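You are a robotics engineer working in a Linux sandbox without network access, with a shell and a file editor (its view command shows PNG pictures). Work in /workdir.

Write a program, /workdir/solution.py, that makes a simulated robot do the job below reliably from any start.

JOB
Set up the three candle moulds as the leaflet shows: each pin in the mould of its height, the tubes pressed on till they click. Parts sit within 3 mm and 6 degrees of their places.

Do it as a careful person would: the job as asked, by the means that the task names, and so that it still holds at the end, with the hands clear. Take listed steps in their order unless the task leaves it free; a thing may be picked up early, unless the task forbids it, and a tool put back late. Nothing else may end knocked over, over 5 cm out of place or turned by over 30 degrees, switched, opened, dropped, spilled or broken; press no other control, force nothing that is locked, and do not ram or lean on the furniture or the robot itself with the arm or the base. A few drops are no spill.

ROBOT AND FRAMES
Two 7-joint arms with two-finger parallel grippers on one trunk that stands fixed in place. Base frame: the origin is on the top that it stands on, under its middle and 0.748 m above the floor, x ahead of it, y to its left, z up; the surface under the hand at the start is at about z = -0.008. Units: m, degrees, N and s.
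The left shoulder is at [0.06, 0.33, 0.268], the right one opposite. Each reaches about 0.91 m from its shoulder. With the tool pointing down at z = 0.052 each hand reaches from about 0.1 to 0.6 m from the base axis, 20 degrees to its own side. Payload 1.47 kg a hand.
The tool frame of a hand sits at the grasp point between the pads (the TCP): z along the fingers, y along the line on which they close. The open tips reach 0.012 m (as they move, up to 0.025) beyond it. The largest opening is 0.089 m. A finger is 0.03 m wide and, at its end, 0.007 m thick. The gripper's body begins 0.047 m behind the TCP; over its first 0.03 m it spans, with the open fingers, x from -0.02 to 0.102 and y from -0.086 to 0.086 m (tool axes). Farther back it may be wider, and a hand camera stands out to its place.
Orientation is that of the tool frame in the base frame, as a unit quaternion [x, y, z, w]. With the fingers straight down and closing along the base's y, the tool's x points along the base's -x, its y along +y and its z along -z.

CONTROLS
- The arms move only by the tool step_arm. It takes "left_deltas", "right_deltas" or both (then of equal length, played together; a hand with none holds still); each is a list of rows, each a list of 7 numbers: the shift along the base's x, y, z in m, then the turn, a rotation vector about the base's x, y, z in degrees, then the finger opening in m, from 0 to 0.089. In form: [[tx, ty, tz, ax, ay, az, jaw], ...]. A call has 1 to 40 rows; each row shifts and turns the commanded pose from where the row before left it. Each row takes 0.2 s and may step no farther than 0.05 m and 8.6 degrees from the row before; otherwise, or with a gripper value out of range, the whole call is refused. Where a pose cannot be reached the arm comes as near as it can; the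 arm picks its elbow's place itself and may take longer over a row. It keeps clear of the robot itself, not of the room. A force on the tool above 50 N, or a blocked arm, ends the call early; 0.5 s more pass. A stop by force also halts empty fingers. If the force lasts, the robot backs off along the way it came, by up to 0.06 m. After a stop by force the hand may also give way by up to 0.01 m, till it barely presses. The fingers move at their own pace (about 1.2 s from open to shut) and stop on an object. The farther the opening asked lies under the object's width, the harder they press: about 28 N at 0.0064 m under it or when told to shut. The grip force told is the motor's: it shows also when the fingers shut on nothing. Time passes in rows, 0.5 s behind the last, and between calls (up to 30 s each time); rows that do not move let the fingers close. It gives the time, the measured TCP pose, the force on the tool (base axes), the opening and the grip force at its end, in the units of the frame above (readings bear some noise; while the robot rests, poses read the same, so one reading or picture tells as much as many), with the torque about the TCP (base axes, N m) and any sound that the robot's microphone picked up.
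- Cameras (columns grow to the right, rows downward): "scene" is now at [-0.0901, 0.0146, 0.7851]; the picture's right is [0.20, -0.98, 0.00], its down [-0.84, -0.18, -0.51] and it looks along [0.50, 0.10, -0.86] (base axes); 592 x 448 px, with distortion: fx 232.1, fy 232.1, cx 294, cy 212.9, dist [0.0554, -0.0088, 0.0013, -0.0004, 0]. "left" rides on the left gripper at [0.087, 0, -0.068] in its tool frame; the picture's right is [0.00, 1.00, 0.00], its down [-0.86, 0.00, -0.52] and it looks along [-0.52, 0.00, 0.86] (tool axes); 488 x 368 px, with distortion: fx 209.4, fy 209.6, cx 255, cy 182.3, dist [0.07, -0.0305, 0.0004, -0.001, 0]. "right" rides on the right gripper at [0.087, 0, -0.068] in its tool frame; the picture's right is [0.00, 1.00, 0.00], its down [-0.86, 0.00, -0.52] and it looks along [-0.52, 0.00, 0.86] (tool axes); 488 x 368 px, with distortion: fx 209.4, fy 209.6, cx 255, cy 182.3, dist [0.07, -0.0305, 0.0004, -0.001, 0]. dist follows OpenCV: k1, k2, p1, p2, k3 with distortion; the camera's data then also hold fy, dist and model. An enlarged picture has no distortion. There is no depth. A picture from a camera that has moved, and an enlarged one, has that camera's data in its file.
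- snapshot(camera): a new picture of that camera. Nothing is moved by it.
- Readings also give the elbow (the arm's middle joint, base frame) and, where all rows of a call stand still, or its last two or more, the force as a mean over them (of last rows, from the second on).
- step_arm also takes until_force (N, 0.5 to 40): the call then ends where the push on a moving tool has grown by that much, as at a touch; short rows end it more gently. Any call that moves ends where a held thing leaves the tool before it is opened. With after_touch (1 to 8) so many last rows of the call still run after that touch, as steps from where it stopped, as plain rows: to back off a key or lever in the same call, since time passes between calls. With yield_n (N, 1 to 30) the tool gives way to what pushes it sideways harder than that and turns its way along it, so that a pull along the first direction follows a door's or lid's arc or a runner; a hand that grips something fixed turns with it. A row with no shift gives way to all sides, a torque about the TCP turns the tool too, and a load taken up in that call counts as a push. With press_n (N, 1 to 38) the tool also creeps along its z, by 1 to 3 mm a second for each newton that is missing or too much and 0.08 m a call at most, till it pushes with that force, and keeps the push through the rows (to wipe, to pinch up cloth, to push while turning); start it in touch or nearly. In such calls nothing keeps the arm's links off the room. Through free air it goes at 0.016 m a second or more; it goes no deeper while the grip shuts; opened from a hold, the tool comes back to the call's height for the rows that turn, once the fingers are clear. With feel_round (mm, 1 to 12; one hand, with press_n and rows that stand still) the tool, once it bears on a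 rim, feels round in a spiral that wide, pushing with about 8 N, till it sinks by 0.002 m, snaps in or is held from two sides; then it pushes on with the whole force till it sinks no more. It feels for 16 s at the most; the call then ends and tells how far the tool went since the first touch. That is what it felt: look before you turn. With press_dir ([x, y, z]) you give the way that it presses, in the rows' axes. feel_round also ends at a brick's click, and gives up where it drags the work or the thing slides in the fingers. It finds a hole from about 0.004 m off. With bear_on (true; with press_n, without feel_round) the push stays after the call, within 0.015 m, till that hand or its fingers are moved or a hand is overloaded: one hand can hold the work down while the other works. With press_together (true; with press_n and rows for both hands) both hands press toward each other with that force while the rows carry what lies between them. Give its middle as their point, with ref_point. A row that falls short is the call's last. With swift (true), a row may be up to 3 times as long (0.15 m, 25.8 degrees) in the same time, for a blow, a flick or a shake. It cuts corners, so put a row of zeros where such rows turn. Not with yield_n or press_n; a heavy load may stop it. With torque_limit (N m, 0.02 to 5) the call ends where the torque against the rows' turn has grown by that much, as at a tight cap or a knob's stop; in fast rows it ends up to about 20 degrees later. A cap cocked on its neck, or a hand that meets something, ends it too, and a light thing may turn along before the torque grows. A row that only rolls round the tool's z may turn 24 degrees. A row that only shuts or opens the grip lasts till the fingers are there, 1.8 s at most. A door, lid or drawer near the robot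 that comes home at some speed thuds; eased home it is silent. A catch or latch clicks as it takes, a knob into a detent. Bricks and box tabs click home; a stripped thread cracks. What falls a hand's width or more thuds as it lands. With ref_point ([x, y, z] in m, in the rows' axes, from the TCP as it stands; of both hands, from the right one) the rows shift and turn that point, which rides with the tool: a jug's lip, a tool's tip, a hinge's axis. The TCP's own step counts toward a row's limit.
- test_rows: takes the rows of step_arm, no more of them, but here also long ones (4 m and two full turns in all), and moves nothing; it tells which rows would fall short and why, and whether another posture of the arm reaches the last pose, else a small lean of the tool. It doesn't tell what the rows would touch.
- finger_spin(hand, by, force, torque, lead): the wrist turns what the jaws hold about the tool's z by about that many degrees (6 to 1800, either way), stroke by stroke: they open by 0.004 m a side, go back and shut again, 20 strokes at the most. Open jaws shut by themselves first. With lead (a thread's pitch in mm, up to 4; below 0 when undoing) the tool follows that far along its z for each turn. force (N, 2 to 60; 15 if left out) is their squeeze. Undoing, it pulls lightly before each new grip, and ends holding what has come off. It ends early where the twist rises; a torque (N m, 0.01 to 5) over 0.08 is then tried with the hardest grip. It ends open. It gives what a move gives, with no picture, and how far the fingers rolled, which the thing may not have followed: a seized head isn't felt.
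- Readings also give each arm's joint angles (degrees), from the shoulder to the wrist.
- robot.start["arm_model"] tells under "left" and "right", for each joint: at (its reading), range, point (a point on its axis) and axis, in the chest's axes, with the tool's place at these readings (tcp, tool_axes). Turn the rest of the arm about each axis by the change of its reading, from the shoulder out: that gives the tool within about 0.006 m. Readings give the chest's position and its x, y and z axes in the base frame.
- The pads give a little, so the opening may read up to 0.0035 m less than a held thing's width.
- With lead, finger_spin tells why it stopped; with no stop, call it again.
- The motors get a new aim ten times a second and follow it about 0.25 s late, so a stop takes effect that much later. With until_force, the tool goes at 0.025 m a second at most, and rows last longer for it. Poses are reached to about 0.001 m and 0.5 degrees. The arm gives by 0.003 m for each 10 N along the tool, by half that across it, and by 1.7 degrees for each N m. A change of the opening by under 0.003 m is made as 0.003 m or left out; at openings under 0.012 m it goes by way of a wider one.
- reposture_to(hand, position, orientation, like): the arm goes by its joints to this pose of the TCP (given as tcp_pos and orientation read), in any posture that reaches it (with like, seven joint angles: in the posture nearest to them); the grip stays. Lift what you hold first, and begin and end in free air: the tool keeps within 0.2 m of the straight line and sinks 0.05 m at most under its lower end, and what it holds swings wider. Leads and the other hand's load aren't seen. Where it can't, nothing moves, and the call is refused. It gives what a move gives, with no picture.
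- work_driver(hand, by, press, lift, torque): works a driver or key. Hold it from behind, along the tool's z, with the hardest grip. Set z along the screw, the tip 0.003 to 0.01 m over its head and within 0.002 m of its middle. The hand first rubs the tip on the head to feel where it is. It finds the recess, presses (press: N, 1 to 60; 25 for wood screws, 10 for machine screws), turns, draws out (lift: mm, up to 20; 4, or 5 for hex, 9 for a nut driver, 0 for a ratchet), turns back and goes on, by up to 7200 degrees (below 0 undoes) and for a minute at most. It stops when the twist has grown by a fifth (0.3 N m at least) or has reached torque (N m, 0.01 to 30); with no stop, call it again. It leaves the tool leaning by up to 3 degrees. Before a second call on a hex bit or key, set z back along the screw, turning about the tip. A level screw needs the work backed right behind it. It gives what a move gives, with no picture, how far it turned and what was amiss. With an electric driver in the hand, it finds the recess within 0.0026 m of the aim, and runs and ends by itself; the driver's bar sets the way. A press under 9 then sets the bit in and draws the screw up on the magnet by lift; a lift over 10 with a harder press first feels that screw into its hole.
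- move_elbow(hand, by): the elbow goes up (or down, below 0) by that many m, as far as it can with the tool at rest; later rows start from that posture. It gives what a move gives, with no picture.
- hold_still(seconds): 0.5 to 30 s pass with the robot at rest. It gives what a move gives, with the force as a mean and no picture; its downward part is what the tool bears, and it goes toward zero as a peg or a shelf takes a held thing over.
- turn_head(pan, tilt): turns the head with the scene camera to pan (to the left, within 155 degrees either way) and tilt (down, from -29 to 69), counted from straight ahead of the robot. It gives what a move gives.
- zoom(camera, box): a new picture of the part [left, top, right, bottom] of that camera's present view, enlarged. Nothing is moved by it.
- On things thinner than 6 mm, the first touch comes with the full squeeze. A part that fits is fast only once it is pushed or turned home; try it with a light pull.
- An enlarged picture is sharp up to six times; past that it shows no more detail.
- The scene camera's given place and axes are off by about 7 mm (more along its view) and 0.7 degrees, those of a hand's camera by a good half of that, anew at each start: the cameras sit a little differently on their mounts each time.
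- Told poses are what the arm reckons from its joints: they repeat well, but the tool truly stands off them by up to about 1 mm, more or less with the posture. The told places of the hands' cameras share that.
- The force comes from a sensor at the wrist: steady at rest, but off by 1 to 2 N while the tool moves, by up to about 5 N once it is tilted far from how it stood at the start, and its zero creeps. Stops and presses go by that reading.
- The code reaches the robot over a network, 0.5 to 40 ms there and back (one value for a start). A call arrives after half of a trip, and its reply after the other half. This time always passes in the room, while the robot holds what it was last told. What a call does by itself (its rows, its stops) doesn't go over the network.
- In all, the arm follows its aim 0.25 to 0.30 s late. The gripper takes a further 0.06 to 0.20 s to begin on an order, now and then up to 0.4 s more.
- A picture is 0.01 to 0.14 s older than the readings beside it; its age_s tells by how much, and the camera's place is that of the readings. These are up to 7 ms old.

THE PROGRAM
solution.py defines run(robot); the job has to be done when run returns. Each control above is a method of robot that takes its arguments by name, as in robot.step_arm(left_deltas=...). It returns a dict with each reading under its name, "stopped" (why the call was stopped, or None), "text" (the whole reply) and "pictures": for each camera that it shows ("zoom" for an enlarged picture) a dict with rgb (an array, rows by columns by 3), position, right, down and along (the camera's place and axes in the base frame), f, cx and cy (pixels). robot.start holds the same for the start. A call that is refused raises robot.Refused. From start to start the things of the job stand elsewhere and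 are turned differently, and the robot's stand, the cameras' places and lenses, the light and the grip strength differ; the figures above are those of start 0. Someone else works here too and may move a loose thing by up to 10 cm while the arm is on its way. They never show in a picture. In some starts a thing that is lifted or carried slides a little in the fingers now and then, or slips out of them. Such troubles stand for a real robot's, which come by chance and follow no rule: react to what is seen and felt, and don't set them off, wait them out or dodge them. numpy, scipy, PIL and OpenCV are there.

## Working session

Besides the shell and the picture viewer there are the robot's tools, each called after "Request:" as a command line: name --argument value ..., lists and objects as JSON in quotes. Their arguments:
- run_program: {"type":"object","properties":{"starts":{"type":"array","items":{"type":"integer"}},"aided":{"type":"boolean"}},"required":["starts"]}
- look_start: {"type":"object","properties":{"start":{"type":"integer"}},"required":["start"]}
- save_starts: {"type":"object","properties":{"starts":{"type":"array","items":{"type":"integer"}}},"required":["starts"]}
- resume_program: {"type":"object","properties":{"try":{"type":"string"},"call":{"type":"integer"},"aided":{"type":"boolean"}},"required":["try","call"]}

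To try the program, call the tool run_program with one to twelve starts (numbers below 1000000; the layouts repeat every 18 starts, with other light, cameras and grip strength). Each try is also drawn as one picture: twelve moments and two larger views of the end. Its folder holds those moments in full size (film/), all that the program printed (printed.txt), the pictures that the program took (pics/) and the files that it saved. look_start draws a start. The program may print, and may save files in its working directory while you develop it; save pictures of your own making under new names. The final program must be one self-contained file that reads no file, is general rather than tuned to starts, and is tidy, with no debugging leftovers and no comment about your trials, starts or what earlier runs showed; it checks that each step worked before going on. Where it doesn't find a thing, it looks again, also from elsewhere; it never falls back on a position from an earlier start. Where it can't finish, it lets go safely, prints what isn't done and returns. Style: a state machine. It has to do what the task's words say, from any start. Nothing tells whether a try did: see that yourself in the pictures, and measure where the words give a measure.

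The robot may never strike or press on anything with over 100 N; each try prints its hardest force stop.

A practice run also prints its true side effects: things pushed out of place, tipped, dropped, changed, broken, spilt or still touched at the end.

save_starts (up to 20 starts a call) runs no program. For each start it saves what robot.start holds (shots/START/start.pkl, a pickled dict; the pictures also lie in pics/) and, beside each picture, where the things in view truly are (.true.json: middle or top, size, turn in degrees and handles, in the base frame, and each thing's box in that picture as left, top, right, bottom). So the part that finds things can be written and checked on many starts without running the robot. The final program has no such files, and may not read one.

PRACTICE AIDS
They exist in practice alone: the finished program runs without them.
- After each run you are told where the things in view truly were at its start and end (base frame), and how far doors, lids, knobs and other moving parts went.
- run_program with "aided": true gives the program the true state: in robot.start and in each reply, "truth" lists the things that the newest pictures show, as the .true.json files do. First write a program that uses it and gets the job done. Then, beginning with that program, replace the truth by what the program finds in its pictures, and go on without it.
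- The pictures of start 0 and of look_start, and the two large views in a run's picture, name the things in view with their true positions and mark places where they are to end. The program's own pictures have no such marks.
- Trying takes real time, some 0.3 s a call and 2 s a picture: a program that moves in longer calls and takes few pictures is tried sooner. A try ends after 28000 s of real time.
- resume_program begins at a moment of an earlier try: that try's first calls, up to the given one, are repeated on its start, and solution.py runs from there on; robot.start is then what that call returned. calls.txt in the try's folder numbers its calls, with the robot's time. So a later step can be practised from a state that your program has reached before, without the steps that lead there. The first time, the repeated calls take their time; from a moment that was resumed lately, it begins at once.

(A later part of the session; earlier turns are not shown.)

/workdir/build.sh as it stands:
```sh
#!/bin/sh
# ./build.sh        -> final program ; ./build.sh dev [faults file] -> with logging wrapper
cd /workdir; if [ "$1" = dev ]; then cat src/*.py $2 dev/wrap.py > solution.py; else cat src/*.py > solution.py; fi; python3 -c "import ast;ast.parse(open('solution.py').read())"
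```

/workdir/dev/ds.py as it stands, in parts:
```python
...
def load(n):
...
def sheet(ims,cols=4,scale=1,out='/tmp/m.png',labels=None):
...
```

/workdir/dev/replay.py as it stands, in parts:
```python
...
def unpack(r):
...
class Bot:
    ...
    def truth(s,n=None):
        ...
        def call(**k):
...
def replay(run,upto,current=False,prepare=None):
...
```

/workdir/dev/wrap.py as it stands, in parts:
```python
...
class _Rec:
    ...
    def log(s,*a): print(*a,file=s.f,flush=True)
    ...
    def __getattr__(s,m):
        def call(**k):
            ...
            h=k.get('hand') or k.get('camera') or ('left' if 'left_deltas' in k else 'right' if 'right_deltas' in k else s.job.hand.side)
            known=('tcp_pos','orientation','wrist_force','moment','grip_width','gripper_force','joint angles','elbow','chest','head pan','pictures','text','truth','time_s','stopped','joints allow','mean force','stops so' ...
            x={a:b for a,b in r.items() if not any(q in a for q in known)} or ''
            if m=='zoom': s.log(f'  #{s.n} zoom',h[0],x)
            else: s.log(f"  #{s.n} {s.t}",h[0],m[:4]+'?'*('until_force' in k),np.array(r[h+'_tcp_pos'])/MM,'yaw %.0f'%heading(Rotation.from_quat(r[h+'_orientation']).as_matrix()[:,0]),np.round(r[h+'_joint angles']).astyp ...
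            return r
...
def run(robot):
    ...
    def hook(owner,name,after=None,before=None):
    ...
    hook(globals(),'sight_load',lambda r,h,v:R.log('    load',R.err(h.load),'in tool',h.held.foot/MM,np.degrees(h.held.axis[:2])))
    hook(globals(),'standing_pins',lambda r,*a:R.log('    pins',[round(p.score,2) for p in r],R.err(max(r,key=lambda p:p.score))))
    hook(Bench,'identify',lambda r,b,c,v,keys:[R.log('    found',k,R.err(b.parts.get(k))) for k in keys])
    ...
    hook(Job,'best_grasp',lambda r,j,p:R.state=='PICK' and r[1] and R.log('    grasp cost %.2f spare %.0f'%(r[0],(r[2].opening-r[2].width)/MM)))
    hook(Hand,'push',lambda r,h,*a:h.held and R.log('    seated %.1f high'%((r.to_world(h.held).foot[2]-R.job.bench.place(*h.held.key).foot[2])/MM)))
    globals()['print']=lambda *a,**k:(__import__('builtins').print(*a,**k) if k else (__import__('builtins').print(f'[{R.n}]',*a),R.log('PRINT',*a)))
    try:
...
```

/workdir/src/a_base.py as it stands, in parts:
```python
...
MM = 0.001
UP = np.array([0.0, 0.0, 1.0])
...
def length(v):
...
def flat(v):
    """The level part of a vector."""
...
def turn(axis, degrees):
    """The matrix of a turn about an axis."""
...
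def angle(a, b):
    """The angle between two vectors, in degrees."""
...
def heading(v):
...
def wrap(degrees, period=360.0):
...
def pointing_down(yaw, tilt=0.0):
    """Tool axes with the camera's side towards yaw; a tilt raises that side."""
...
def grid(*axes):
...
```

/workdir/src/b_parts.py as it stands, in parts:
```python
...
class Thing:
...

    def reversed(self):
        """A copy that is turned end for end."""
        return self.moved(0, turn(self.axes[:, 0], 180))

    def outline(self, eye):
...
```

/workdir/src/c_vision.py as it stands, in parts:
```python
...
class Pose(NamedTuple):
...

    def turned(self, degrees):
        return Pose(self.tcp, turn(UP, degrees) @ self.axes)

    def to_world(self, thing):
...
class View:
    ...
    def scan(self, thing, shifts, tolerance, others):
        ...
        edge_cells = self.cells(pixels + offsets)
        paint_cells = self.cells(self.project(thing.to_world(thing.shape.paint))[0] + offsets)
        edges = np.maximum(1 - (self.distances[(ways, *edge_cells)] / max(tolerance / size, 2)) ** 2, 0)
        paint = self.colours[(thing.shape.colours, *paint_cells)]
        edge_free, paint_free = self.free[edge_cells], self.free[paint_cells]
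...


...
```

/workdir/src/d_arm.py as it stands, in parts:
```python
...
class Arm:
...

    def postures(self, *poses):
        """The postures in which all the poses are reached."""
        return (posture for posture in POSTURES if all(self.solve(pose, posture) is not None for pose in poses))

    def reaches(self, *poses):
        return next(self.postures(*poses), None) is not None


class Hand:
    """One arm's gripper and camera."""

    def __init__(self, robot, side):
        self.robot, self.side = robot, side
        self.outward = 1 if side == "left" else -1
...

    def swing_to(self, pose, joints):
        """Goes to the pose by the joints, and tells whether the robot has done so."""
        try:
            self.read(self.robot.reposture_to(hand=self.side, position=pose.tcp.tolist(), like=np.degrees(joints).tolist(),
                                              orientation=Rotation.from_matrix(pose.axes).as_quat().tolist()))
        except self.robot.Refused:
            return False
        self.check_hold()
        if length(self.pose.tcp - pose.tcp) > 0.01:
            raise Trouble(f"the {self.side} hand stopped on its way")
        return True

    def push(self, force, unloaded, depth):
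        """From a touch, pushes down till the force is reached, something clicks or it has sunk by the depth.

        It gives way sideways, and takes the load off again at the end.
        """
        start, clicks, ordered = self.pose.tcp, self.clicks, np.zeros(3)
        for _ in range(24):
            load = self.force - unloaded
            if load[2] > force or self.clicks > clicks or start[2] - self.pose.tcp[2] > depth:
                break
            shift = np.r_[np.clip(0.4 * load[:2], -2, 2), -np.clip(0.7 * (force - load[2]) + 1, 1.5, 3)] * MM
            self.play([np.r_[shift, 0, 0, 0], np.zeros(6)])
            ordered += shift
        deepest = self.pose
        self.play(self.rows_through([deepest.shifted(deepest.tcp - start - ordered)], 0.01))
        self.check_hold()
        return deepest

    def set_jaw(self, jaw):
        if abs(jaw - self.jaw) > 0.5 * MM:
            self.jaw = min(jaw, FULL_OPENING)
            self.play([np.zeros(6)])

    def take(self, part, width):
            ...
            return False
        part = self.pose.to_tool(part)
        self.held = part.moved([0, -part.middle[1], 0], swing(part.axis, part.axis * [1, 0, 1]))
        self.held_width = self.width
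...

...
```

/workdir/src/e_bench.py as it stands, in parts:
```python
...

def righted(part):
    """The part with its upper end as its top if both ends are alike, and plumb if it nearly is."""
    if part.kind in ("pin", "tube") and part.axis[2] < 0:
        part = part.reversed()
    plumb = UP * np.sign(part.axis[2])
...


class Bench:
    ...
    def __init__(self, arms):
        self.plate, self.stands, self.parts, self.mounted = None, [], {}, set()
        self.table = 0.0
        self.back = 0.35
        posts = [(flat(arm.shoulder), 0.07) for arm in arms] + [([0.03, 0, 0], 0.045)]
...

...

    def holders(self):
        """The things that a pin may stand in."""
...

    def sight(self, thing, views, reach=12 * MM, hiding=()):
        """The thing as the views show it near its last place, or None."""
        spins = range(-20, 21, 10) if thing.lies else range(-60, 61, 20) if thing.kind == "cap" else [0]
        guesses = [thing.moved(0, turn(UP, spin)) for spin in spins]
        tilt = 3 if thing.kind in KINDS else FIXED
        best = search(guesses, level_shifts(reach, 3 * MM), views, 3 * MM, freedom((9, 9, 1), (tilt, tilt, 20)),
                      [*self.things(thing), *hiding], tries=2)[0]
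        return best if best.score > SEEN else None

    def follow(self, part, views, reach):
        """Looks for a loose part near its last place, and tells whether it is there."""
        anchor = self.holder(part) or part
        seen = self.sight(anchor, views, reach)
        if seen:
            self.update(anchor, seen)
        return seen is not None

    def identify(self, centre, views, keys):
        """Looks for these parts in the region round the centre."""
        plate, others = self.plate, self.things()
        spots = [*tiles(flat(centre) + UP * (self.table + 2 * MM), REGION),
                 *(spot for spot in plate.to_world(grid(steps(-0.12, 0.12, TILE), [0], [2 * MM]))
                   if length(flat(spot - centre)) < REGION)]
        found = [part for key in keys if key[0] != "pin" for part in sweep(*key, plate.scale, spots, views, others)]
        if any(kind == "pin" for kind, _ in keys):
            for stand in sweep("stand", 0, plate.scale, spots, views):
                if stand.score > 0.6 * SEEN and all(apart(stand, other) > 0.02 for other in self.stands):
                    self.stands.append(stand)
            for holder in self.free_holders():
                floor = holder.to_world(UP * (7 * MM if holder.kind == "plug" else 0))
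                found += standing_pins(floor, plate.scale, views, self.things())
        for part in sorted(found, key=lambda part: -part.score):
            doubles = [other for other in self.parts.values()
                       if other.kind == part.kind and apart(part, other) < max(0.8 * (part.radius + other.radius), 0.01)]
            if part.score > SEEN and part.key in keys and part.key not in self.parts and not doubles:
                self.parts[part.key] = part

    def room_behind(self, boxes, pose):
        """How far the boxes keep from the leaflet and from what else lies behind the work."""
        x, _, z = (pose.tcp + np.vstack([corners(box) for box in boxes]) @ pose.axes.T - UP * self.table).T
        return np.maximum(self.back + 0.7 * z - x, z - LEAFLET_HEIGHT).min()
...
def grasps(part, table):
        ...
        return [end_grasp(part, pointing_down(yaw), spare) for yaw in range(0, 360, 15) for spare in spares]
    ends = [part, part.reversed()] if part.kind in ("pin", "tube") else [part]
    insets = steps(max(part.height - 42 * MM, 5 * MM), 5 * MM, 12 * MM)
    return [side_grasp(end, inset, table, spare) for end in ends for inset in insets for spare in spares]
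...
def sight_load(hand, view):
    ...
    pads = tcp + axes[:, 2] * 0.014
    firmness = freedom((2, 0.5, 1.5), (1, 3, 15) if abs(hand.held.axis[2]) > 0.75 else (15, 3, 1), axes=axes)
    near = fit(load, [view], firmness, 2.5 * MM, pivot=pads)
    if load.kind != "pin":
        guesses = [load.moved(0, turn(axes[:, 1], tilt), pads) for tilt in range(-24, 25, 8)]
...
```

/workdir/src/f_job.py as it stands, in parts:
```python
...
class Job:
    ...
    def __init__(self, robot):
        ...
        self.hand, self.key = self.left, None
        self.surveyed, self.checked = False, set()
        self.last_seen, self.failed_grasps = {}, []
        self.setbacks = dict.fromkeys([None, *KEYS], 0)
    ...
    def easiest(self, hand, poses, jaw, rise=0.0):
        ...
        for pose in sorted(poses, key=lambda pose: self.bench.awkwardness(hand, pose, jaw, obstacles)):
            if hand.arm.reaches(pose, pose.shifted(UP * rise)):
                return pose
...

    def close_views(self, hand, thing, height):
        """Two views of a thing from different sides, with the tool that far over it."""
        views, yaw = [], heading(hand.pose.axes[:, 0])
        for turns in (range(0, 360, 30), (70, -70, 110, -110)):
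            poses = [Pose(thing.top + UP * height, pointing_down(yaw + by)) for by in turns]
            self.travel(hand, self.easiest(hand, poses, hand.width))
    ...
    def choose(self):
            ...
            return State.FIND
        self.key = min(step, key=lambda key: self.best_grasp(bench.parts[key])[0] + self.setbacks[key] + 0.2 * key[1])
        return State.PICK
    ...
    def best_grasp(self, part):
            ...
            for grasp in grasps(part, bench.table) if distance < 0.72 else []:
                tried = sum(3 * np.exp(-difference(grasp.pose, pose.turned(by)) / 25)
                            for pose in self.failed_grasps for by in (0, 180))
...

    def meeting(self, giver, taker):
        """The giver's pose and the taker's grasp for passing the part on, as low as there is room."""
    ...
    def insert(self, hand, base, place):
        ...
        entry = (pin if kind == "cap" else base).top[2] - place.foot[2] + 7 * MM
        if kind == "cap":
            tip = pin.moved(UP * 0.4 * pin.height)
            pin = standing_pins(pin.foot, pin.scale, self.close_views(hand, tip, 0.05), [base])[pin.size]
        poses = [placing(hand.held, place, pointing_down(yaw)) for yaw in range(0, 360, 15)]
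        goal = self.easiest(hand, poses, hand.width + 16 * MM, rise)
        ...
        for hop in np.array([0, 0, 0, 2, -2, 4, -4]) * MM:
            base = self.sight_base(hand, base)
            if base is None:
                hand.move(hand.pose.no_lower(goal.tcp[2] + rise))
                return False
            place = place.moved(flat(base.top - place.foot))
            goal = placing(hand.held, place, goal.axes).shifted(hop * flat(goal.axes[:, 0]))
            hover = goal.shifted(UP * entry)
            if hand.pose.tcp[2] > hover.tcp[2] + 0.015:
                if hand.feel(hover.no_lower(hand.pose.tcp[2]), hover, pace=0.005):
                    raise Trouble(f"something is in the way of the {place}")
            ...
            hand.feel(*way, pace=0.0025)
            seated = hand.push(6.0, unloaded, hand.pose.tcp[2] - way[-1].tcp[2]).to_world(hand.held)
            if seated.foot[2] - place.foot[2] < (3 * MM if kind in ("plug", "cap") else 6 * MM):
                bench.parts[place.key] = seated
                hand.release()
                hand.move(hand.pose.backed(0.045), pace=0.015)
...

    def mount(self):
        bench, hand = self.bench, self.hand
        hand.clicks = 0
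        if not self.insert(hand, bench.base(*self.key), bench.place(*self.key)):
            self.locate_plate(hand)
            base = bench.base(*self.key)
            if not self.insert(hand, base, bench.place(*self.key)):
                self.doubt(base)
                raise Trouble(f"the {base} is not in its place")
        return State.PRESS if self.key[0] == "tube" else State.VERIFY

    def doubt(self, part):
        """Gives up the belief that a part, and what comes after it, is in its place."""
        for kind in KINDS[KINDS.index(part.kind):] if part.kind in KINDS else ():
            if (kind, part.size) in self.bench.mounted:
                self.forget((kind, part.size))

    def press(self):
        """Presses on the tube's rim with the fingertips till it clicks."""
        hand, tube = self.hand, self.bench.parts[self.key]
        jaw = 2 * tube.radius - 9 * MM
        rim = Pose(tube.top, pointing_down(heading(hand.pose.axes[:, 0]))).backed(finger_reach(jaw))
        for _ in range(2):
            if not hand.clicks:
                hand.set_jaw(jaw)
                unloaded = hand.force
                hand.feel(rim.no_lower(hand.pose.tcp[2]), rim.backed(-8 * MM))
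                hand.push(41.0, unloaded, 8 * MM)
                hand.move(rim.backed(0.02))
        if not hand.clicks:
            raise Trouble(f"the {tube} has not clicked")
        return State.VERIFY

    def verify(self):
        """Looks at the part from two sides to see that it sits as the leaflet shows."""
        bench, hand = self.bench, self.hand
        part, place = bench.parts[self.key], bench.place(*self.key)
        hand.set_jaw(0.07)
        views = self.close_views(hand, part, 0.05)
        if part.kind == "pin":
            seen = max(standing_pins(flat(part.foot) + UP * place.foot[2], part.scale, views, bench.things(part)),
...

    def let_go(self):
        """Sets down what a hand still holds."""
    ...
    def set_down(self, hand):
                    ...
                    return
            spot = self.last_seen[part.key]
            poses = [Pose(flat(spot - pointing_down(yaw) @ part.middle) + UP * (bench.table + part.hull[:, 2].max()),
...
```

```bash
cd /workdir && python3 -c "
import cv2;print(cv2.imread('runs/015_start54/pics/149_zoom.png').shape)"; cd runs/015_start54/pics && python3 /workdir/mont.py 3 0.5 149_zoom.png 218_zoom.png 243_zoom.png 294_zoom.png 140_zoom.png 260_zoom.png
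```

```text
[ WARN:0@0.008] global loadsave.cpp:275 findDecoder imread_('runs/015_start54/pics/149_zoom.png'): can't open/read file: check file path/integrity
Traceback (most recent call last):
  File "<string>", line 2, in <module>
    import cv2;print(cv2.imread('runs/015_start54/pics/149_zoom.png').shape)
                     ^^^^^^^^^^^^^^^^^^^^^^^^^^^^^^^^^^^^^^^^^^^^^^^^^^^^^^
AttributeError: 'NoneType' object has no attribute 'shape'
Traceback (most recent call last):
  File "/workdir/mont.py", line 14, in <module>
    mont(sys.argv[3:],'/tmp/m.png',int(sys.argv[1]),float(sys.argv[2]))
    ~~~~^^^^^^^^^^^^^^^^^^^^^^^^^^^^^^^^^^^^^^^^^^^^^^^^^^^^^^^^^^^^^^^
  File "/workdir/mont.py", line 4, in mont
    ims=[Image.open(f).convert('RGB') for f in files]
         ~~~~~~~~~~^^^
FileNotFoundError: [Errno 2] No such file or directory: '149_zoom.png'
```

View /tmp/m.png

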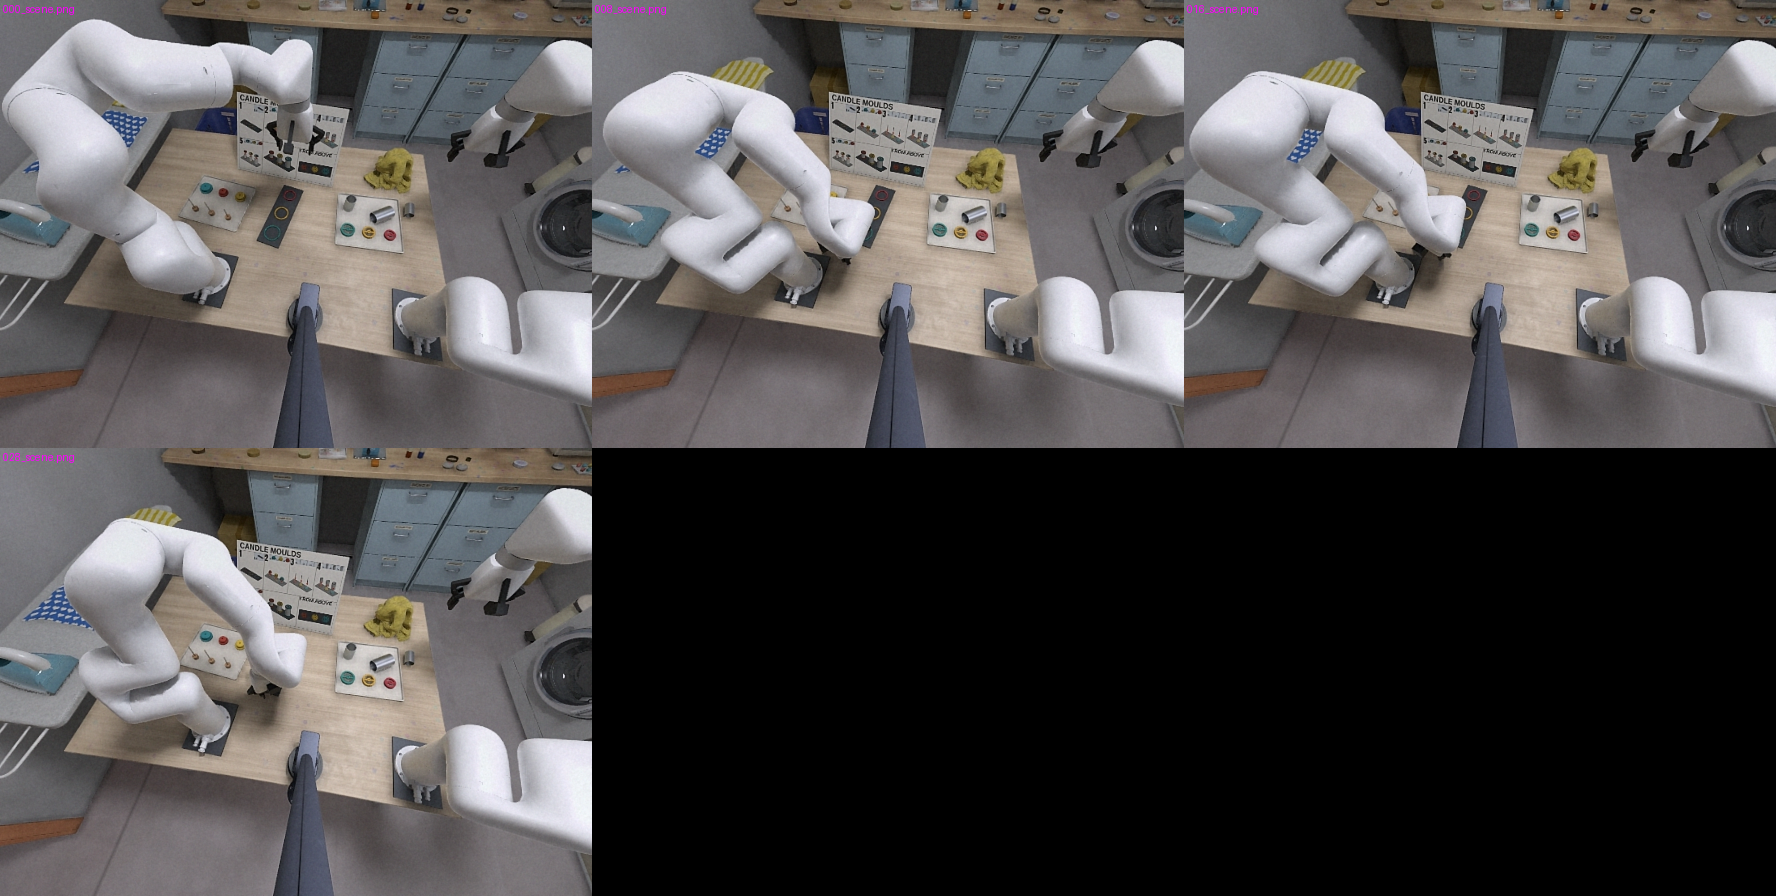

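```bash
cd /workdir && cat > dev/pics.py <<'EOF'
"""python3 dev/pics.py RUN COLS SCALE call... -> /tmp/m.png"""
import sys;sys.path.insert(0,'/workdir/dev')
from replay import *
from ds import sheet
b=Bot(sys.argv[1],0);ns=[int(a) for a in sys.argv[4:]]
sheet([unpack(b.calls[n-1][2])['pictures']['zoom']['rgb'] for n in ns],int(sys.argv[2]),float(sys.argv[3]),labels=[str(n) for n in ns])
EOF
cat dev/ds.py dev/v1.py; python3 dev/pics.py 015_start54 3 0.6 149 218 243 294 140 260; python3 -c "
import cv2;print(cv2.imread('/tmp/m.png').shape)"
```

```text
import pickle,glob,cv2,numpy as np,sys
sys.path.insert(0,'/workdir')
def runs(): return sorted(glob.glob('/workdir/runs/01[234]_start*/data.pkl'))
def load(n):
    f=[r for r in runs() if r.endswith(f'start{n}/data.pkl')][-1] if isinstance(n,int) else n
    d=pickle.load(open(f,'rb'))['data']
    for e in d: e['pic']['rgb']=cv2.imdecode(e['pic']['rgb'],1)
    return d
def sheet(ims,cols=4,scale=1,out='/tmp/m.png',labels=None):
    ims=[cv2.resize(i,None,fx=scale,fy=scale,interpolation=cv2.INTER_AREA if scale<1 else cv2.INTER_LINEAR) for i in ims]
    h=max(i.shape[0] for i in ims);w=max(i.shape[1] for i in ims);rows=-(-len(ims)//cols)
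    M=np.zeros((rows*h,cols*w,3),np.uint8)
    for k,i in enumerate(ims):
        if i.ndim==2:i=np.dstack([i]*3)
        i=i.copy()
        if labels: cv2.putText(i,str(labels[k]),(2,12),0,0.42,(255,0,255),1)
        M[k//cols*h:k//cols*h+i.shape[0],k%cols*w:k%cols*w+i.shape[1]]=i
    cv2.imwrite(out,M[...,::-1])
import sys,time;sys.path.insert(0,'/workdir/dev')
from ds import *
for _f in ('a_base','b_parts','c_vision'): exec(compile(open(f'/workdir/src/{_f}.py').read(),f'/workdir/src/{_f}.py','exec'))
np.set_printoptions(precision=2,suppress=True,linewidth=200)
STARTS=(37,38,39,40,41,42,43,44,45,46,47,50,53)
NAME={'plug':'%s mould plug','tube':'%s mould tube','cap':'%s centring cap','pin':'%s wick pin'}
def name(k,i): return NAME[k]%(('short','medium','long') if k=='pin' else SIZES)[i]
CAL=pickle.load(open('/workdir/dev/cal.pkl','rb'))
def mk(e,err=np.zeros(6)):
    h=e['hand'];r=e['reading'];v=View(e['pic'],err[:6],Pose(np.array(r[h+'_tcp_pos']),Rotation.from_quat(r[h+'_orientation']).as_matrix()),r[h+'_grip_width']);v.e=e;return v
def views(n,*tags,d=None): return [mk(e,CAL[n][e['hand']][0]) for e in d or load(n) if e['tag'] in tags]
def draw(v,things,z=1,mask=False,edges=False):
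    o=v.rgb.copy()
    if edges: o[v.cells(v.edges)]=(0,255,0)
    if mask: o[(cv2.dilate(v.free,np.ones((3,3),np.uint8))>0)&(v.free==0)]=(0,255,255)
    o=cv2.resize(o,None,fx=z,fy=z)
    for t in things:
        for p in v.project(t.outline(v.eye)[0])[0]: cv2.circle(o,tuple(int(x) for x in ((p+.5)*z-.5)*8),6,(255,0,255),-1,cv2.LINE_AA,3)
    return o
(446, 879, 3)
```

View /tmp/m.png

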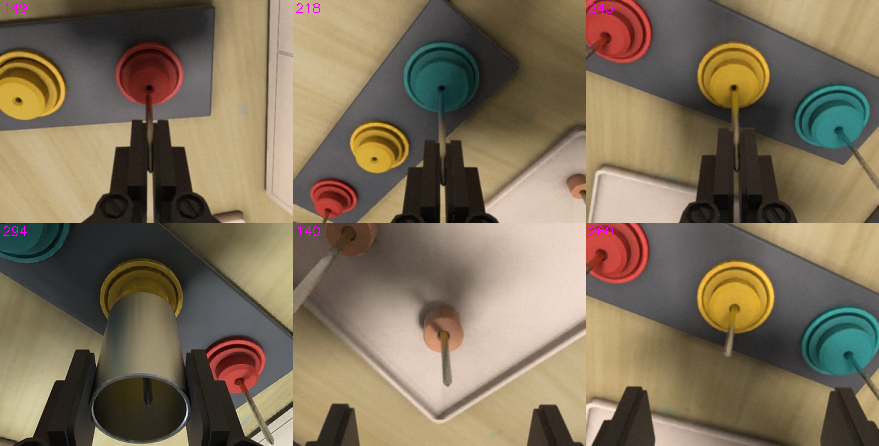

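```bash
cd /workdir && cat > /tmp/t.py <<'EOF'
import sys;sys.path.insert(0,'/workdir/dev')
from replay import *
from ds import load
b=Bot('015_start54',0)
for k,x in b.truth(60).items(): print(k,{a:v for a,v in x.items() if a not in('name','box','boxes')} if 'tray' in k or 'short' in k else '')
for n in (44,47):
    last={}
    for e in load(n):
        t=e.get('truth'); t=t['things'] if isinstance(t,dict) and 'things' in t else t
        for x in (t.values() if isinstance(t,dict) else t):
            if x['name'] in last and np.linalg.norm(np.subtract(x['centre'],last[x['name']])[:2])>.02 and not e['tag'].startswith('held'): print(n,e['tag'],x['name'],np.subtract(x['centre'],last[x['name']])*1e3)
            last[x['name']]=x['centre']
EOF
python3 /tmp/t.py
```

```text
mould plate 
small mould plug 
small centring cap 
medium mould plug 
medium wick pin 
medium centring cap 
large mould plug 
long wick pin 
large centring cap 
small mould tube 
medium mould tube 
large mould tube 
leaflet 
tube tray {'centre': [0.377, -0.177, -0.003], 'size': [0.242, 0.231, 0.012], 'yaw': -86.0, 'tilt': 0, 'foot_top_z': [-0.008, 0.003]}
yellow t-shirt 
plug tray {'centre': [0.346, 0.416, 0.001], 'size': [0.244, 0.214, 0.019], 'yaw': -95.0, 'tilt': 0, 'foot_top_z': [-0.008, 0.011]}
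iron 
short wick pin {'centre': [0.283, 0.354, 0.028], 'size': [0.004, 0.004, 0.064], 'yaw': -95.0, 'tilt': 2, 'foot_top_z': [-0.005, 0.06]}
creased cotton square 
44 high medium mould plug small mould plug [ 141.  272. -130.]
44 high large mould plug medium mould plug [ 135.  195. -130.]
44 high short wick pin large mould plug [ 148.  349. -130.]
44 high long wick pin medium wick pin [  44.  352. -129.]
44 pre medium mould tube medium mould tube [-10. -68.   0.]
47 high medium mould plug small mould plug [ 120.  257. -131.]
47 pre medium mould plug medium mould plug [-37.  28.   0.]
47 high large mould plug medium mould plug [-42.  33.   0.]
47 high short wick pin large mould plug [ 132.  335. -129.]
47 high long wick pin medium wick pin [  22.  337. -129.]
47 high large mould tube medium mould tube [ 134. -273. -131.]
47 high large centring cap large mould tube [ 133. -349. -130.]
```

```bash
cd /workdir && cat > dev/ed.py <<'EOF'
def sub(f,a,b):
    f='/workdir/'+f if '/' in f else __import__('glob').glob(f'/workdir/src/{f}_*.py')[0]
    s=open(f).read();assert s.count(a)==1,(f,s.count(a),a[:80]);open(f,'w').write(s.replace(a,b))
def between(f,a,z,b):
    """replace from the start of a up to (not including) z"""
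    f='/workdir/'+f if '/' in f else __import__('glob').glob(f'/workdir/src/{f}_*.py')[0]
    s=open(f).read();assert s.count(a)==1,(f,s.count(a),a[:80]);i=s.index(a);j=s.index(z,i+1) if z else len(s);open(f,'w').write(s[:i]+b+s[j:])
EOF
cat > /tmp/e.py <<'EOF'
import sys;sys.path.insert(0,'/workdir/dev')
from ed import *
sub('c','''        paint_cells = self.cells(self.project(thing.to_world(thing.shape.paint))[0] + offsets)
''','''        spots = thing.to_world(thing.shape.paint)
        clear = self.unhidden(spots, others)
        paint_cells = self.cells(self.project(spots[clear])[0] + offsets)
''')
sub('c','paint = self.colours[(thing.shape.colours, *paint_cells)]','paint = self.colours[(thing.shape.colours[clear], *paint_cells)]')
sub('c','''    def turned(self, degrees):
        return Pose(self.tcp, turn(UP, degrees) @ self.axes)
''','''    def rolled(self, degrees):
        return Pose(self.tcp, self.axes @ turn(UP, degrees))
''')
between('d','    def postures(self, *poses):','class Hand:','''    def postures(self, *poses):
        """The postures in which all the poses are reached; the wrist is turned over only where it has to be."""
        def serves(posture, roll=0):
            return all(self.solve(pose.rolled(roll), posture) is not None for pose in poses)

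        if serves(POSTURES[0]):
            return [POSTURES[0]]
        if length(flat(poses[0].tcp - self.shoulder)) > 0.25 or serves(POSTURES[0], 180):
            return []
        return list(filter(serves, POSTURES[1:]))


''')
between('d','    def swing_to(self','    def set_jaw','''    def swing_to(self, pose, joints):
        """Goes to the pose by the joints, in two legs if need be, and tells whether the robot has done so."""
        halfway = (self.joints + joints) / 2
        return self.swing(pose, joints) or self.swing(self.arm.forward(halfway)[0], halfway) and self.swing(pose, joints)

    def swing(self, pose, joints):
        try:
            self.read(self.robot.reposture_to(hand=self.side, position=pose.tcp.tolist(), like=np.degrees(joints).tolist(),
                                              orientation=Rotation.from_matrix(pose.axes).as_quat().tolist()))
        except self.robot.Refused:
            return False
        self.check_hold()
        if length(self.pose.tcp - pose.tcp) > 0.01:
            raise Trouble(f"the {self.side} hand stopped on its way")
        return True

    def push(self, force, unloaded, depth):
        """From a touch, pushes down till the force is reached, something clicks or it has sunk by the depth.

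        It gives way sideways, and takes the load off again at the end.
        """
        start, clicks, ordered = self.pose.tcp, self.clicks, np.zeros(3)
        for _ in range(24):
            load = self.force - unloaded
            if load[2] > force or self.clicks > clicks or start[2] - self.pose.tcp[2] > depth:
                break
            shift = np.r_[np.clip(0.4 * load[:2], -2, 2), -np.clip(0.7 * (force - load[2]) + 1, 1.5, 3)] * MM
            self.play([np.r_[shift, 0, 0, 0], np.zeros(6)])
            ordered += shift
        self.play(self.rows_through([self.pose.shifted(self.pose.tcp - start - ordered)], 0.01))
        self.check_hold()

''')
sub('d','''        part = self.pose.to_tool(part)
''','''        part = self.pose.to_tool(part).facing([-1, 0, -1])
''')
sub('b','''    def reversed(self):
        """A copy that is turned end for end."""
        return self.moved(0, turn(self.axes[:, 0], 180))
''','''    def facing(self, direction):
        """If both ends of the part are alike, the one towards the direction is taken as its top."""
        if self.kind in ("pin", "tube") and self.axis @ direction < 0:
            return self.moved(0, turn(self.axes[:, 0], 180))
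        return self
''')
between('e','def righted(part):','    plumb =','''def righted(part):
    """The part, made plumb if it nearly is."""
    part = part.facing(UP)
''')
sub('e','''    ends = [part, part.reversed()] if part.kind in ("pin", "tube") else [part]
''','''    ends = part, part.facing(-part.axis)
''')
sub('e','''    def holders(self):''','''    def sits(self, part):
        """Whether a part is as the leaflet shows it. A pin leans in its plug till the cap is on."""
        place = self.place(*part.key)
        spin = wrap(heading(part.axes[:, 0]) - heading(place.axes[:, 0]), 180) if part.kind == "cap" else 0
        return (length(flat(part.foot - place.foot)) < 6 * MM and abs(part.foot[2] - place.foot[2]) < 3.5 * MM
                and angle(part.axis, UP) < (8 if part.kind == "pin" else 6) and abs(spin) < 4)

    def holders(self):''')
between('e','    def sight(self','    def room_behind','''    def sight(self, thing, views, reach=12 * MM, hiding=()):
        """The thing as the views show it near its last place, or None. It takes two views to tell its height."""
        spins = range(-20, 21, 10) if thing.lies else range(-60, 61, 20) if thing.kind == "cap" else [0]
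        guesses = [thing.moved(0, turn(UP, spin)) for spin in spins]
        tilt = FIXED if thing.kind not in KINDS else 3 if thing.lies or len(views) > 1 else 0.5
        firmness = freedom((9, 9, 3 if len(views) > 1 else 0.3), (tilt, tilt, 20))
        best = search(guesses, level_shifts(reach, 3 * MM), views, 3 * MM, firmness, [*self.things(thing), *hiding], tries=2)[0]
        return best if best.score > SEEN else None

    def follow(self, part, views, reach):
        """Looks for a loose part near its last place, and tells whether it is there."""
        anchor = self.holder(part) or part
        seen = self.sight(anchor, views, reach)
        if seen:
            self.update(anchor, seen)
        return seen is not None

    def pins_in(self, holder, views):
        """The lengths of pin that are seen to stand in a holder, the likeliest first."""
        floor = holder.to_world(UP * (7 * MM if holder.kind == "plug" else 0))
        others = [thing for thing in self.things() if self.holder(thing) is not holder]
        pins = standing_pins(floor, holder.scale, views, others)
        return sorted((pin for pin in pins if pin.score > SEEN), key=lambda pin: -pin.score)

    def identify(self, centre, views, keys):
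        """Looks for these parts in the region round the centre."""
        plate, others = self.plate, self.things()
        spots = [*tiles(flat(centre) + UP * (self.table + 2 * MM), REGION),
                 *(spot for spot in plate.to_world(grid(steps(-0.12, 0.12, TILE), [0], [2 * MM]))
                   if length(flat(spot - centre)) < REGION)]
        found = [part for key in keys if key[0] != "pin" for part in sweep(*key, plate.scale, spots, views, others)]
        if any(kind == "pin" for kind, _ in keys):
            self.stands = [stand for stand in self.stands
                           if stand not in self.free_holders() or length(flat(stand.foot - centre)) > REGION]
            for stand in sweep("stand", 0, plate.scale, spots, views):
                if stand.score > 0.6 * SEEN and all(apart(stand, other) > 0.02 for other in self.stands):
                    self.stands.append(stand)
            found += [pin for holder in self.free_holders() for pin in self.pins_in(holder, views)]
        for part in sorted(found, key=lambda part: -part.score):
            lookalikes = [other for other in [*self.parts.values(), *self.phantoms] if other.kind == part.kind]
            if part.kind in ("plug", "cap"):
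                lookalikes += [self.place("ring", part.size), *(other for other in others if other.kind in ("plug", "cap"))]
            double = any(apart(part, other) < max(0.6 * (part.radius + other.radius), 0.01) for other in lookalikes)
            if part.score > SEEN and part.key in keys and part.key not in self.parts and not double:
                self.parts[part.key] = part

''')
sub('e','''        self.plate, self.stands, self.parts, self.mounted = None, [], {}, set()
''','''        self.plate, self.stands, self.parts, self.mounted = None, [], {}, set()
        self.phantoms = []
''')
between('e','    firmness = freedom((2, 0.5, 1.5)','    if load.kind != "pin":','''    firmness = freedom((2, 0.5, 1.5), (15, 3, 1) if hand.held.lies else (1, 3, 15), axes=axes)
    if load.kind == "pin" and abs((view.eye - tcp) @ axes[:, 1]) < 0.02:
        firmness = freedom((FIXED, 0.5, FIXED), (1, FIXED, FIXED), axes=axes)
    near = fit(load, [view], firmness, 2.5 * MM, pivot=pads)
''')
s=open('/workdir/src/f_job.py').read().replace('hand.arm.reaches(','hand.arm.postures(').replace('pose.turned(by)','pose.rolled(by)');open('/workdir/src/f_job.py','w').write(s)
sub('f','''        self.surveyed, self.checked = False, set()
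''','''        self.surveyed, self.clicked, self.checked = False, set(), set()
''')
between('f','''        self.key = min(step, key=lambda key: self.best_grasp''','    def meeting','''        placed = [key for key in step if bench.sits(bench.parts[key])]
        if placed:
            self.key, self.hand = placed[0], self.nearer(bench.parts[placed[0]].foot)
            return State.PRESS if self.key[0] == "tube" else State.VERIFY
        self.key = min(step, key=lambda key: self.best_grasp(bench.parts[key])[0] + self.setbacks[key] + 0.2 * key[1])
        return State.PICK

    def find(self):
        """Looks round the part's last place, then over the whole table."""
        bench, plate, place = self.bench, self.bench.plate, self.bench.place(*self.key)
        centres = [self.last_seen[self.key]] if self.key in self.last_seen else []
        if centres and length(flat(centres[0] - place.foot)) < 0.04:
            seen = self.inspect(self.nearer(place.foot), place)
            if seen:
                bench.parts[self.key] = seen
                return State.CHOOSE
        centres += [plate.foot, *map(self.tray, self.hands), *grid([0.12, 0.5], plate.foot[1] + np.array([-0.2, 0.15]), [0])]
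        for centre in centres:
            self.search_region(self.nearer(centre), centre, [place.kind])
            if self.key in bench.parts:
                return State.CHOOSE
        bench.phantoms.clear()
        self.setbacks[self.key] += 1
        raise Trouble(f"the {place} is not to be seen")

    def best_grasp(self, part):
        """The cost, the hand and the grasp of the easiest way to take a part.

        A pin is best taken so that the pads straighten it as they close.
        """
        bench, obstacles = self.bench, self.bench.obstacles()
        seat = bench.place(*part.key).top
        lean = np.degrees(flat(part.axis)) * bool(bench.holder(part))
        options = []
        for hand in self.hands:
            mounting = hand if righted(part).axis[2] > 0.75 else self.other(hand)
            distance = length(flat(part.middle - hand.arm.shoulder))
            extra = distance + 5 * (length(flat(seat - mounting.arm.shoulder)) > 0.69)
            for grasp in grasps(part, bench.table) if distance < 0.72 else []:
                tried = sum(3 * np.exp(-difference(grasp.pose, pose.rolled(by)) / 25)
                            for pose in self.failed_grasps for by in (0, 180))
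                cost = bench.awkwardness(hand, grasp.pose, grasp.opening, obstacles) + extra + tried
                options.append((cost + 0.03 * (lean @ grasp.pose.axes[:, 0]) ** 2, hand, grasp))
        for cost, hand, grasp in sorted(options, key=lambda option: option[0]):
            if hand.arm.postures(grasp.pose, grasp.pose.backed(0.11)):
                return cost, hand, grasp
        return np.inf, None, None

    def plan_grasp(self):
        part = self.bench.parts[self.key]
        _, hand, grasp = self.best_grasp(part)
        if hand is None:
            raise OutOfReach(f"no hand reaches the {part}")
        self.hand = hand
        return grasp

    def look_at_part(self, pose, grasp):
        """Looks from the pose at the part that is to be taken, and at its neighbours."""
        bench, hand, part = self.bench, self.hand, self.bench.parts[self.key]
        self.travel(hand, pose, grasp.pose)
        hand.set_jaw(max(grasp.opening, 0.06))
        view = hand.look(part.middle, 0.06 + 1.2 * length(pose.tcp - grasp.pose.tcp))
        if not bench.follow(part, [view], 0.03):
            bench.phantoms.append(part)
            self.forget(self.key)
            raise Trouble(f"the {part} is not where it was")
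        for other in bench.loose():
            if other.key != self.key and view.shows((bench.holder(other) or other).hull).mean() > 0.7:
                bench.follow(other, [view], 0.03)
        return view

    def approach(self):
        """Looks at the part from the side and from over it, till both looks agree on where it lies."""
        bench = self.bench
        for _ in range(4):
            grasp = self.plan_grasp()
            asides = [grasp.pose.backed(0.11).rolled(by) for by in (80, -80)]
            views = [self.look_at_part(self.easiest(self.hand, asides, grasp.opening), grasp)]
            before = bench.parts[self.key]
            grasp = self.plan_grasp()
            views.append(self.look_at_part(grasp.pose.backed(0.045), grasp))
            if apart(before, bench.parts[self.key]) < 6 * MM and bench.follow(bench.parts[self.key], views, 3 * MM):
                return views
        raise Trouble(f"the {before} does not lie still")

    def check_pin(self, holder, views):
        """Checks that the pin in a holder is of the length wanted, and notes how it leans."""
        pins = self.bench.pins_in(holder, views)
        self.forget(self.key)
        if pins and pins[0].key not in self.bench.mounted:
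            self.bench.parts[pins[0].key] = pins[0]
        if self.key not in self.bench.parts:
            raise Trouble(f"this is not the {self.bench.place(*self.key)}")

    def pick(self):
        bench, views = self.bench, self.approach()
        holder = bench.holder(bench.parts[self.key])
        if holder:
            self.check_pin(holder, views)
        grasp = self.plan_grasp()
        hand, part = self.hand, righted(bench.parts[self.key])
        if difference(hand.pose, grasp.pose.backed(0.045)) > 10:
            self.travel(hand, grasp.pose.backed(0.045), grasp.pose)
        hand.set_jaw(grasp.opening)
        if hand.feel(grasp.pose.no_lower(hand.pose.tcp[2]), grasp.pose):
            hand.move(hand.pose.backed(max(finger_reach(grasp.width) - finger_reach(grasp.opening), 0) + 0.3 * MM))
        if hand.pose.tcp[2] > grasp.pose.tcp[2] + 6 * MM or not hand.take(part, grasp.width):
            self.failed_grasps.append(grasp.pose)
            hand.set_jaw(grasp.opening)
            hand.move(grasp.pose.backed(0.06))
            raise Trouble(f"the fingers did not get round the {part}")
        self.forget(self.key)
        hand.move(hand.pose.backed(0.03), pace=0.01)
        return State.MOUNT if hand.load.axis[2] > 0.75 else State.HAND_OVER

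''')
sub('f','''            tip = pin.moved(UP * 0.4 * pin.height)
            pin = standing_pins(pin.foot, pin.scale, self.close_views(hand, tip, 0.05), [base])[pin.size]
''','''            views = self.close_views(hand, pin.moved(UP * 0.4 * pin.height))
            pin = standing_pins(pin.foot, pin.scale, views, [base])[pin.size]
''')
between('f','''            base = self.sight_base(hand, base)
''','''            place = place.moved(flat''','''            seen, high = self.sight_base(hand, base), hand.pose.tcp[2] > goal.tcp[2] + entry + 0.015
            if high and not seen:
                return False
            base = seen or base
''')
sub('f','''            if hand.pose.tcp[2] > hover.tcp[2] + 0.015:
''','''            if high:
''')
between('f','''            seated = hand.push(''','''                hand.release()''','''            if hand.pose.tcp[2] > goal.tcp[2] + slack / 2:
                hand.push(6.0, unloaded, hand.pose.tcp[2] - goal.tcp[2])
            if hand.pose.tcp[2] < goal.tcp[2] + slack:
                bench.parts[place.key] = hand.load
''')
sub('f','''        if kind == "cap":
            views =''','''        slack = (3 if kind in ("plug", "cap") else 6) * MM
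        if kind == "cap":
            views =''')
between('f','    def mount(self):','    def let_go','''    def mount(self):
        bench, hand, (kind, size) = self.bench, self.hand, self.key
        clicks = hand.clicks
        if not self.insert(hand, bench.base(kind, size), bench.place(kind, size)):
            self.locate_plate(hand)
            base = bench.base(kind, size)
            if not self.insert(hand, base, bench.place(kind, size)):
                bench.mounted -= {base.key, ("pin", size)} if base.kind == "plug" else {base.key}
                raise Trouble(f"the {base} is not to be seen")
        if kind != "tube":
            return State.VERIFY
        if hand.clicks > clicks:
            self.clicked.add(size)
        return State.PRESS

    def press(self):
        """Presses on the tube's rim with the fingertips till it clicks."""
        hand, tube = self.hand, self.bench.parts[self.key]
        if tube.size not in self.clicked:
            jaw, yaw, clicks = 2 * tube.radius - 9 * MM, heading(hand.pose.axes[:, 0]), hand.clicks
            rims = [Pose(tube.top, pointing_down(yaw + by)).backed(finger_reach(jaw)) for by in range(0, 360, 30)]
            rim = self.easiest(hand, rims, jaw, 0.025)
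            self.travel(hand, rim.backed(0.025), rim)
            hand.set_jaw(jaw)
            unloaded = hand.force
            hand.feel(rim.backed(-8 * MM))
            hand.push(41.0, unloaded, 8 * MM)
            hand.move(rim.backed(0.025))
            if hand.clicks == clicks:
                self.bench.update(tube, self.inspect(hand, tube) or tube)
                raise Trouble(f"the {tube} has not clicked")
            self.clicked.add(tube.size)
        return State.VERIFY

    def inspect(self, hand, part):
        """The part as two close views show it on its mould, or None."""
        hand.set_jaw(max(hand.jaw, 0.05))
        views = self.close_views(hand, part)
        if part.kind != "pin":
            return self.bench.sight(part, views)
        pins = self.bench.pins_in(self.bench.base(*part.key), views)
        return next((pin for pin in pins if pin.size == part.size), None)

    def verify(self):
        """Sees that the part sits as the leaflet shows."""
        bench, part = self.bench, self.bench.parts[self.key]
        seen = self.inspect(self.hand, part)
        self.forget(self.key)
        if seen:
            bench.parts[self.key] = seen
        if not seen or not bench.sits(seen):
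            raise Trouble(f"the {part} is not in its place")
        bench.mounted.add(self.key)
        return State.CHOOSE

''')
sub('f','''    def close_views(self, hand, thing, height):
        """Two views of a thing from different sides, with the tool that far over it."""''','''    def close_views(self, hand, thing):
        """Two views of a thing from different sides, with the tool just over it."""''')
sub('f','Pose(thing.top + UP * height, pointing_down(yaw + by))','Pose(thing.top + UP * 0.05, pointing_down(yaw + by))')
sub('dev/wrap.py',"""    hook(Hand,'push',lambda r,h,*a:h.held and R.log('    seated %.1f high'%((r.to_world(h.held).foot[2]-R.job.bench.place(*h.held.key).foot[2])/MM)))
""","""    hook(Hand,'release',before=lambda h:R.log('    release %.1f high'%((h.load.foot[2]-R.job.bench.place(*h.held.key).foot[2])/MM)))
""")
sub('dev/wrap.py',"[round(p.score,2) for p in r]","[float(round(p.score,2)) for p in r]")
sub('dev/wrap.py',"'mean force','stops so')","'mean force','stops so','of its own')")
sub('dev/wrap.py',"(r['stopped'] or '')[11:75],x)","'TOUCH' if 'changed by as' in (r['stopped'] or '') else (r['stopped'] or '')[11:85],x)")
EOF
python3 /tmp/e.py && ./build.sh dev
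```

```text
(no output)
```

```bash
cd /workdir && cat > /tmp/e.py <<'EOF'
import sys;sys.path.insert(0,'/workdir/dev')
from ed import *
sub('f','self.last_seen, self.failed_grasps = {}, []','self.last_seen, self.taken_from, self.failed_grasps = {}, {}, []')
sub('f','''        self.forget(self.key)
        hand.move(hand.pose.backed(0.03), pace=0.01)
''','''        self.forget(self.key)
        self.taken_from.setdefault(self.key, part.middle)
        hand.move(hand.pose.backed(0.03), pace=0.01)
''')
sub('f','spot = self.last_seen[part.key]','spot = self.taken_from[part.key]')
EOF
python3 /tmp/e.py && ./build.sh dev && cat > dev/lint.py <<'EOF'
"""poor man's lint: undefined globals, unused globals/methods/attributes, long lines"""
import ast,builtins,glob,re,symtable
s=''.join(open(f).read() for f in sorted(glob.glob('/workdir/src/*.py')))
top=symtable.symtable(s,'s','exec');defd={x.get_name() for x in top.get_symbols() if x.is_assigned() or x.is_imported() or x.is_namespace()}
def walk(t):
    for x in t.get_symbols():
        if x.is_global() and x.get_name() not in defd and not hasattr(builtins,x.get_name()): print('undefined',x.get_name(),'in',t.get_name())
        if t.get_type()=='function' and x.is_local() and not x.is_referenced() and x.get_name() not in('_','self','.0') and not any(x.get_name() in c.get_identifiers() for c in t.get_children()): print('unused local',x.get_name(),'in',t.get_name())
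    for c in t.get_children(): walk(c)
walk(top)
T=ast.parse(s)
for n in defd|{f.name for f in ast.walk(T) if isinstance(f,ast.FunctionDef)}:
    if len(re.findall(r'\b'+n+r'\b',s,re.I))<2 and n[0]!='_': print('unused',n)
stored={a.attr for a in ast.walk(T) if isinstance(a,ast.Attribute) and isinstance(a.ctx,ast.Store)}
loaded={a.attr for a in ast.walk(T) if isinstance(a,ast.Attribute) and isinstance(a.ctx,ast.Load)}
print('attrs never read',stored-loaded)
known=stored|{f.name for f in ast.walk(T) if isinstance(f,ast.FunctionDef)}|{'tcp','axes','opening'}
print('unknown attrs',{(a.value.id,a.attr) for a in ast.walk(T) if isinstance(a,ast.Attribute) and isinstance(a.value,ast.Name) and a.value.id in('self','hand','bench','part','giver','taker','grasp','pose','view','arm','thing','pin','tube','base','place','goal') and a.attr not in known})
print('long lines',[i+1 for i,l in enumerate(s.split('\n')) if len(l)>125],'total',s.count('\n'))
EOF
python3 dev/lint.py
```

```text
unused local ends in __init__
undefined self in top
unused local size in sweep
unused local scale in sweep
unused local poses in sweep
unused local upright in standing_pins
unused local but in things
unused local taken in free_holders
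unused local table in grasps
unused local spares in grasps
unused local insets in grasps
unused local yaw in close_views
unused local view_from in calibrate
unused local kinds in search_region
unused local given_up in choose
unused local yaw in press
unused local spot in set_down
attrs never read set()
unknown attrs set()
long lines [603, 975] total 1619
```

```bash
cd /workdir && sed -i "/unused local/d; s/and not hasattr(builtins,x.get_name())/and x.get_name()!='self' and not hasattr(builtins,x.get_name())/" dev/lint.py
```

```text
(no output)
```

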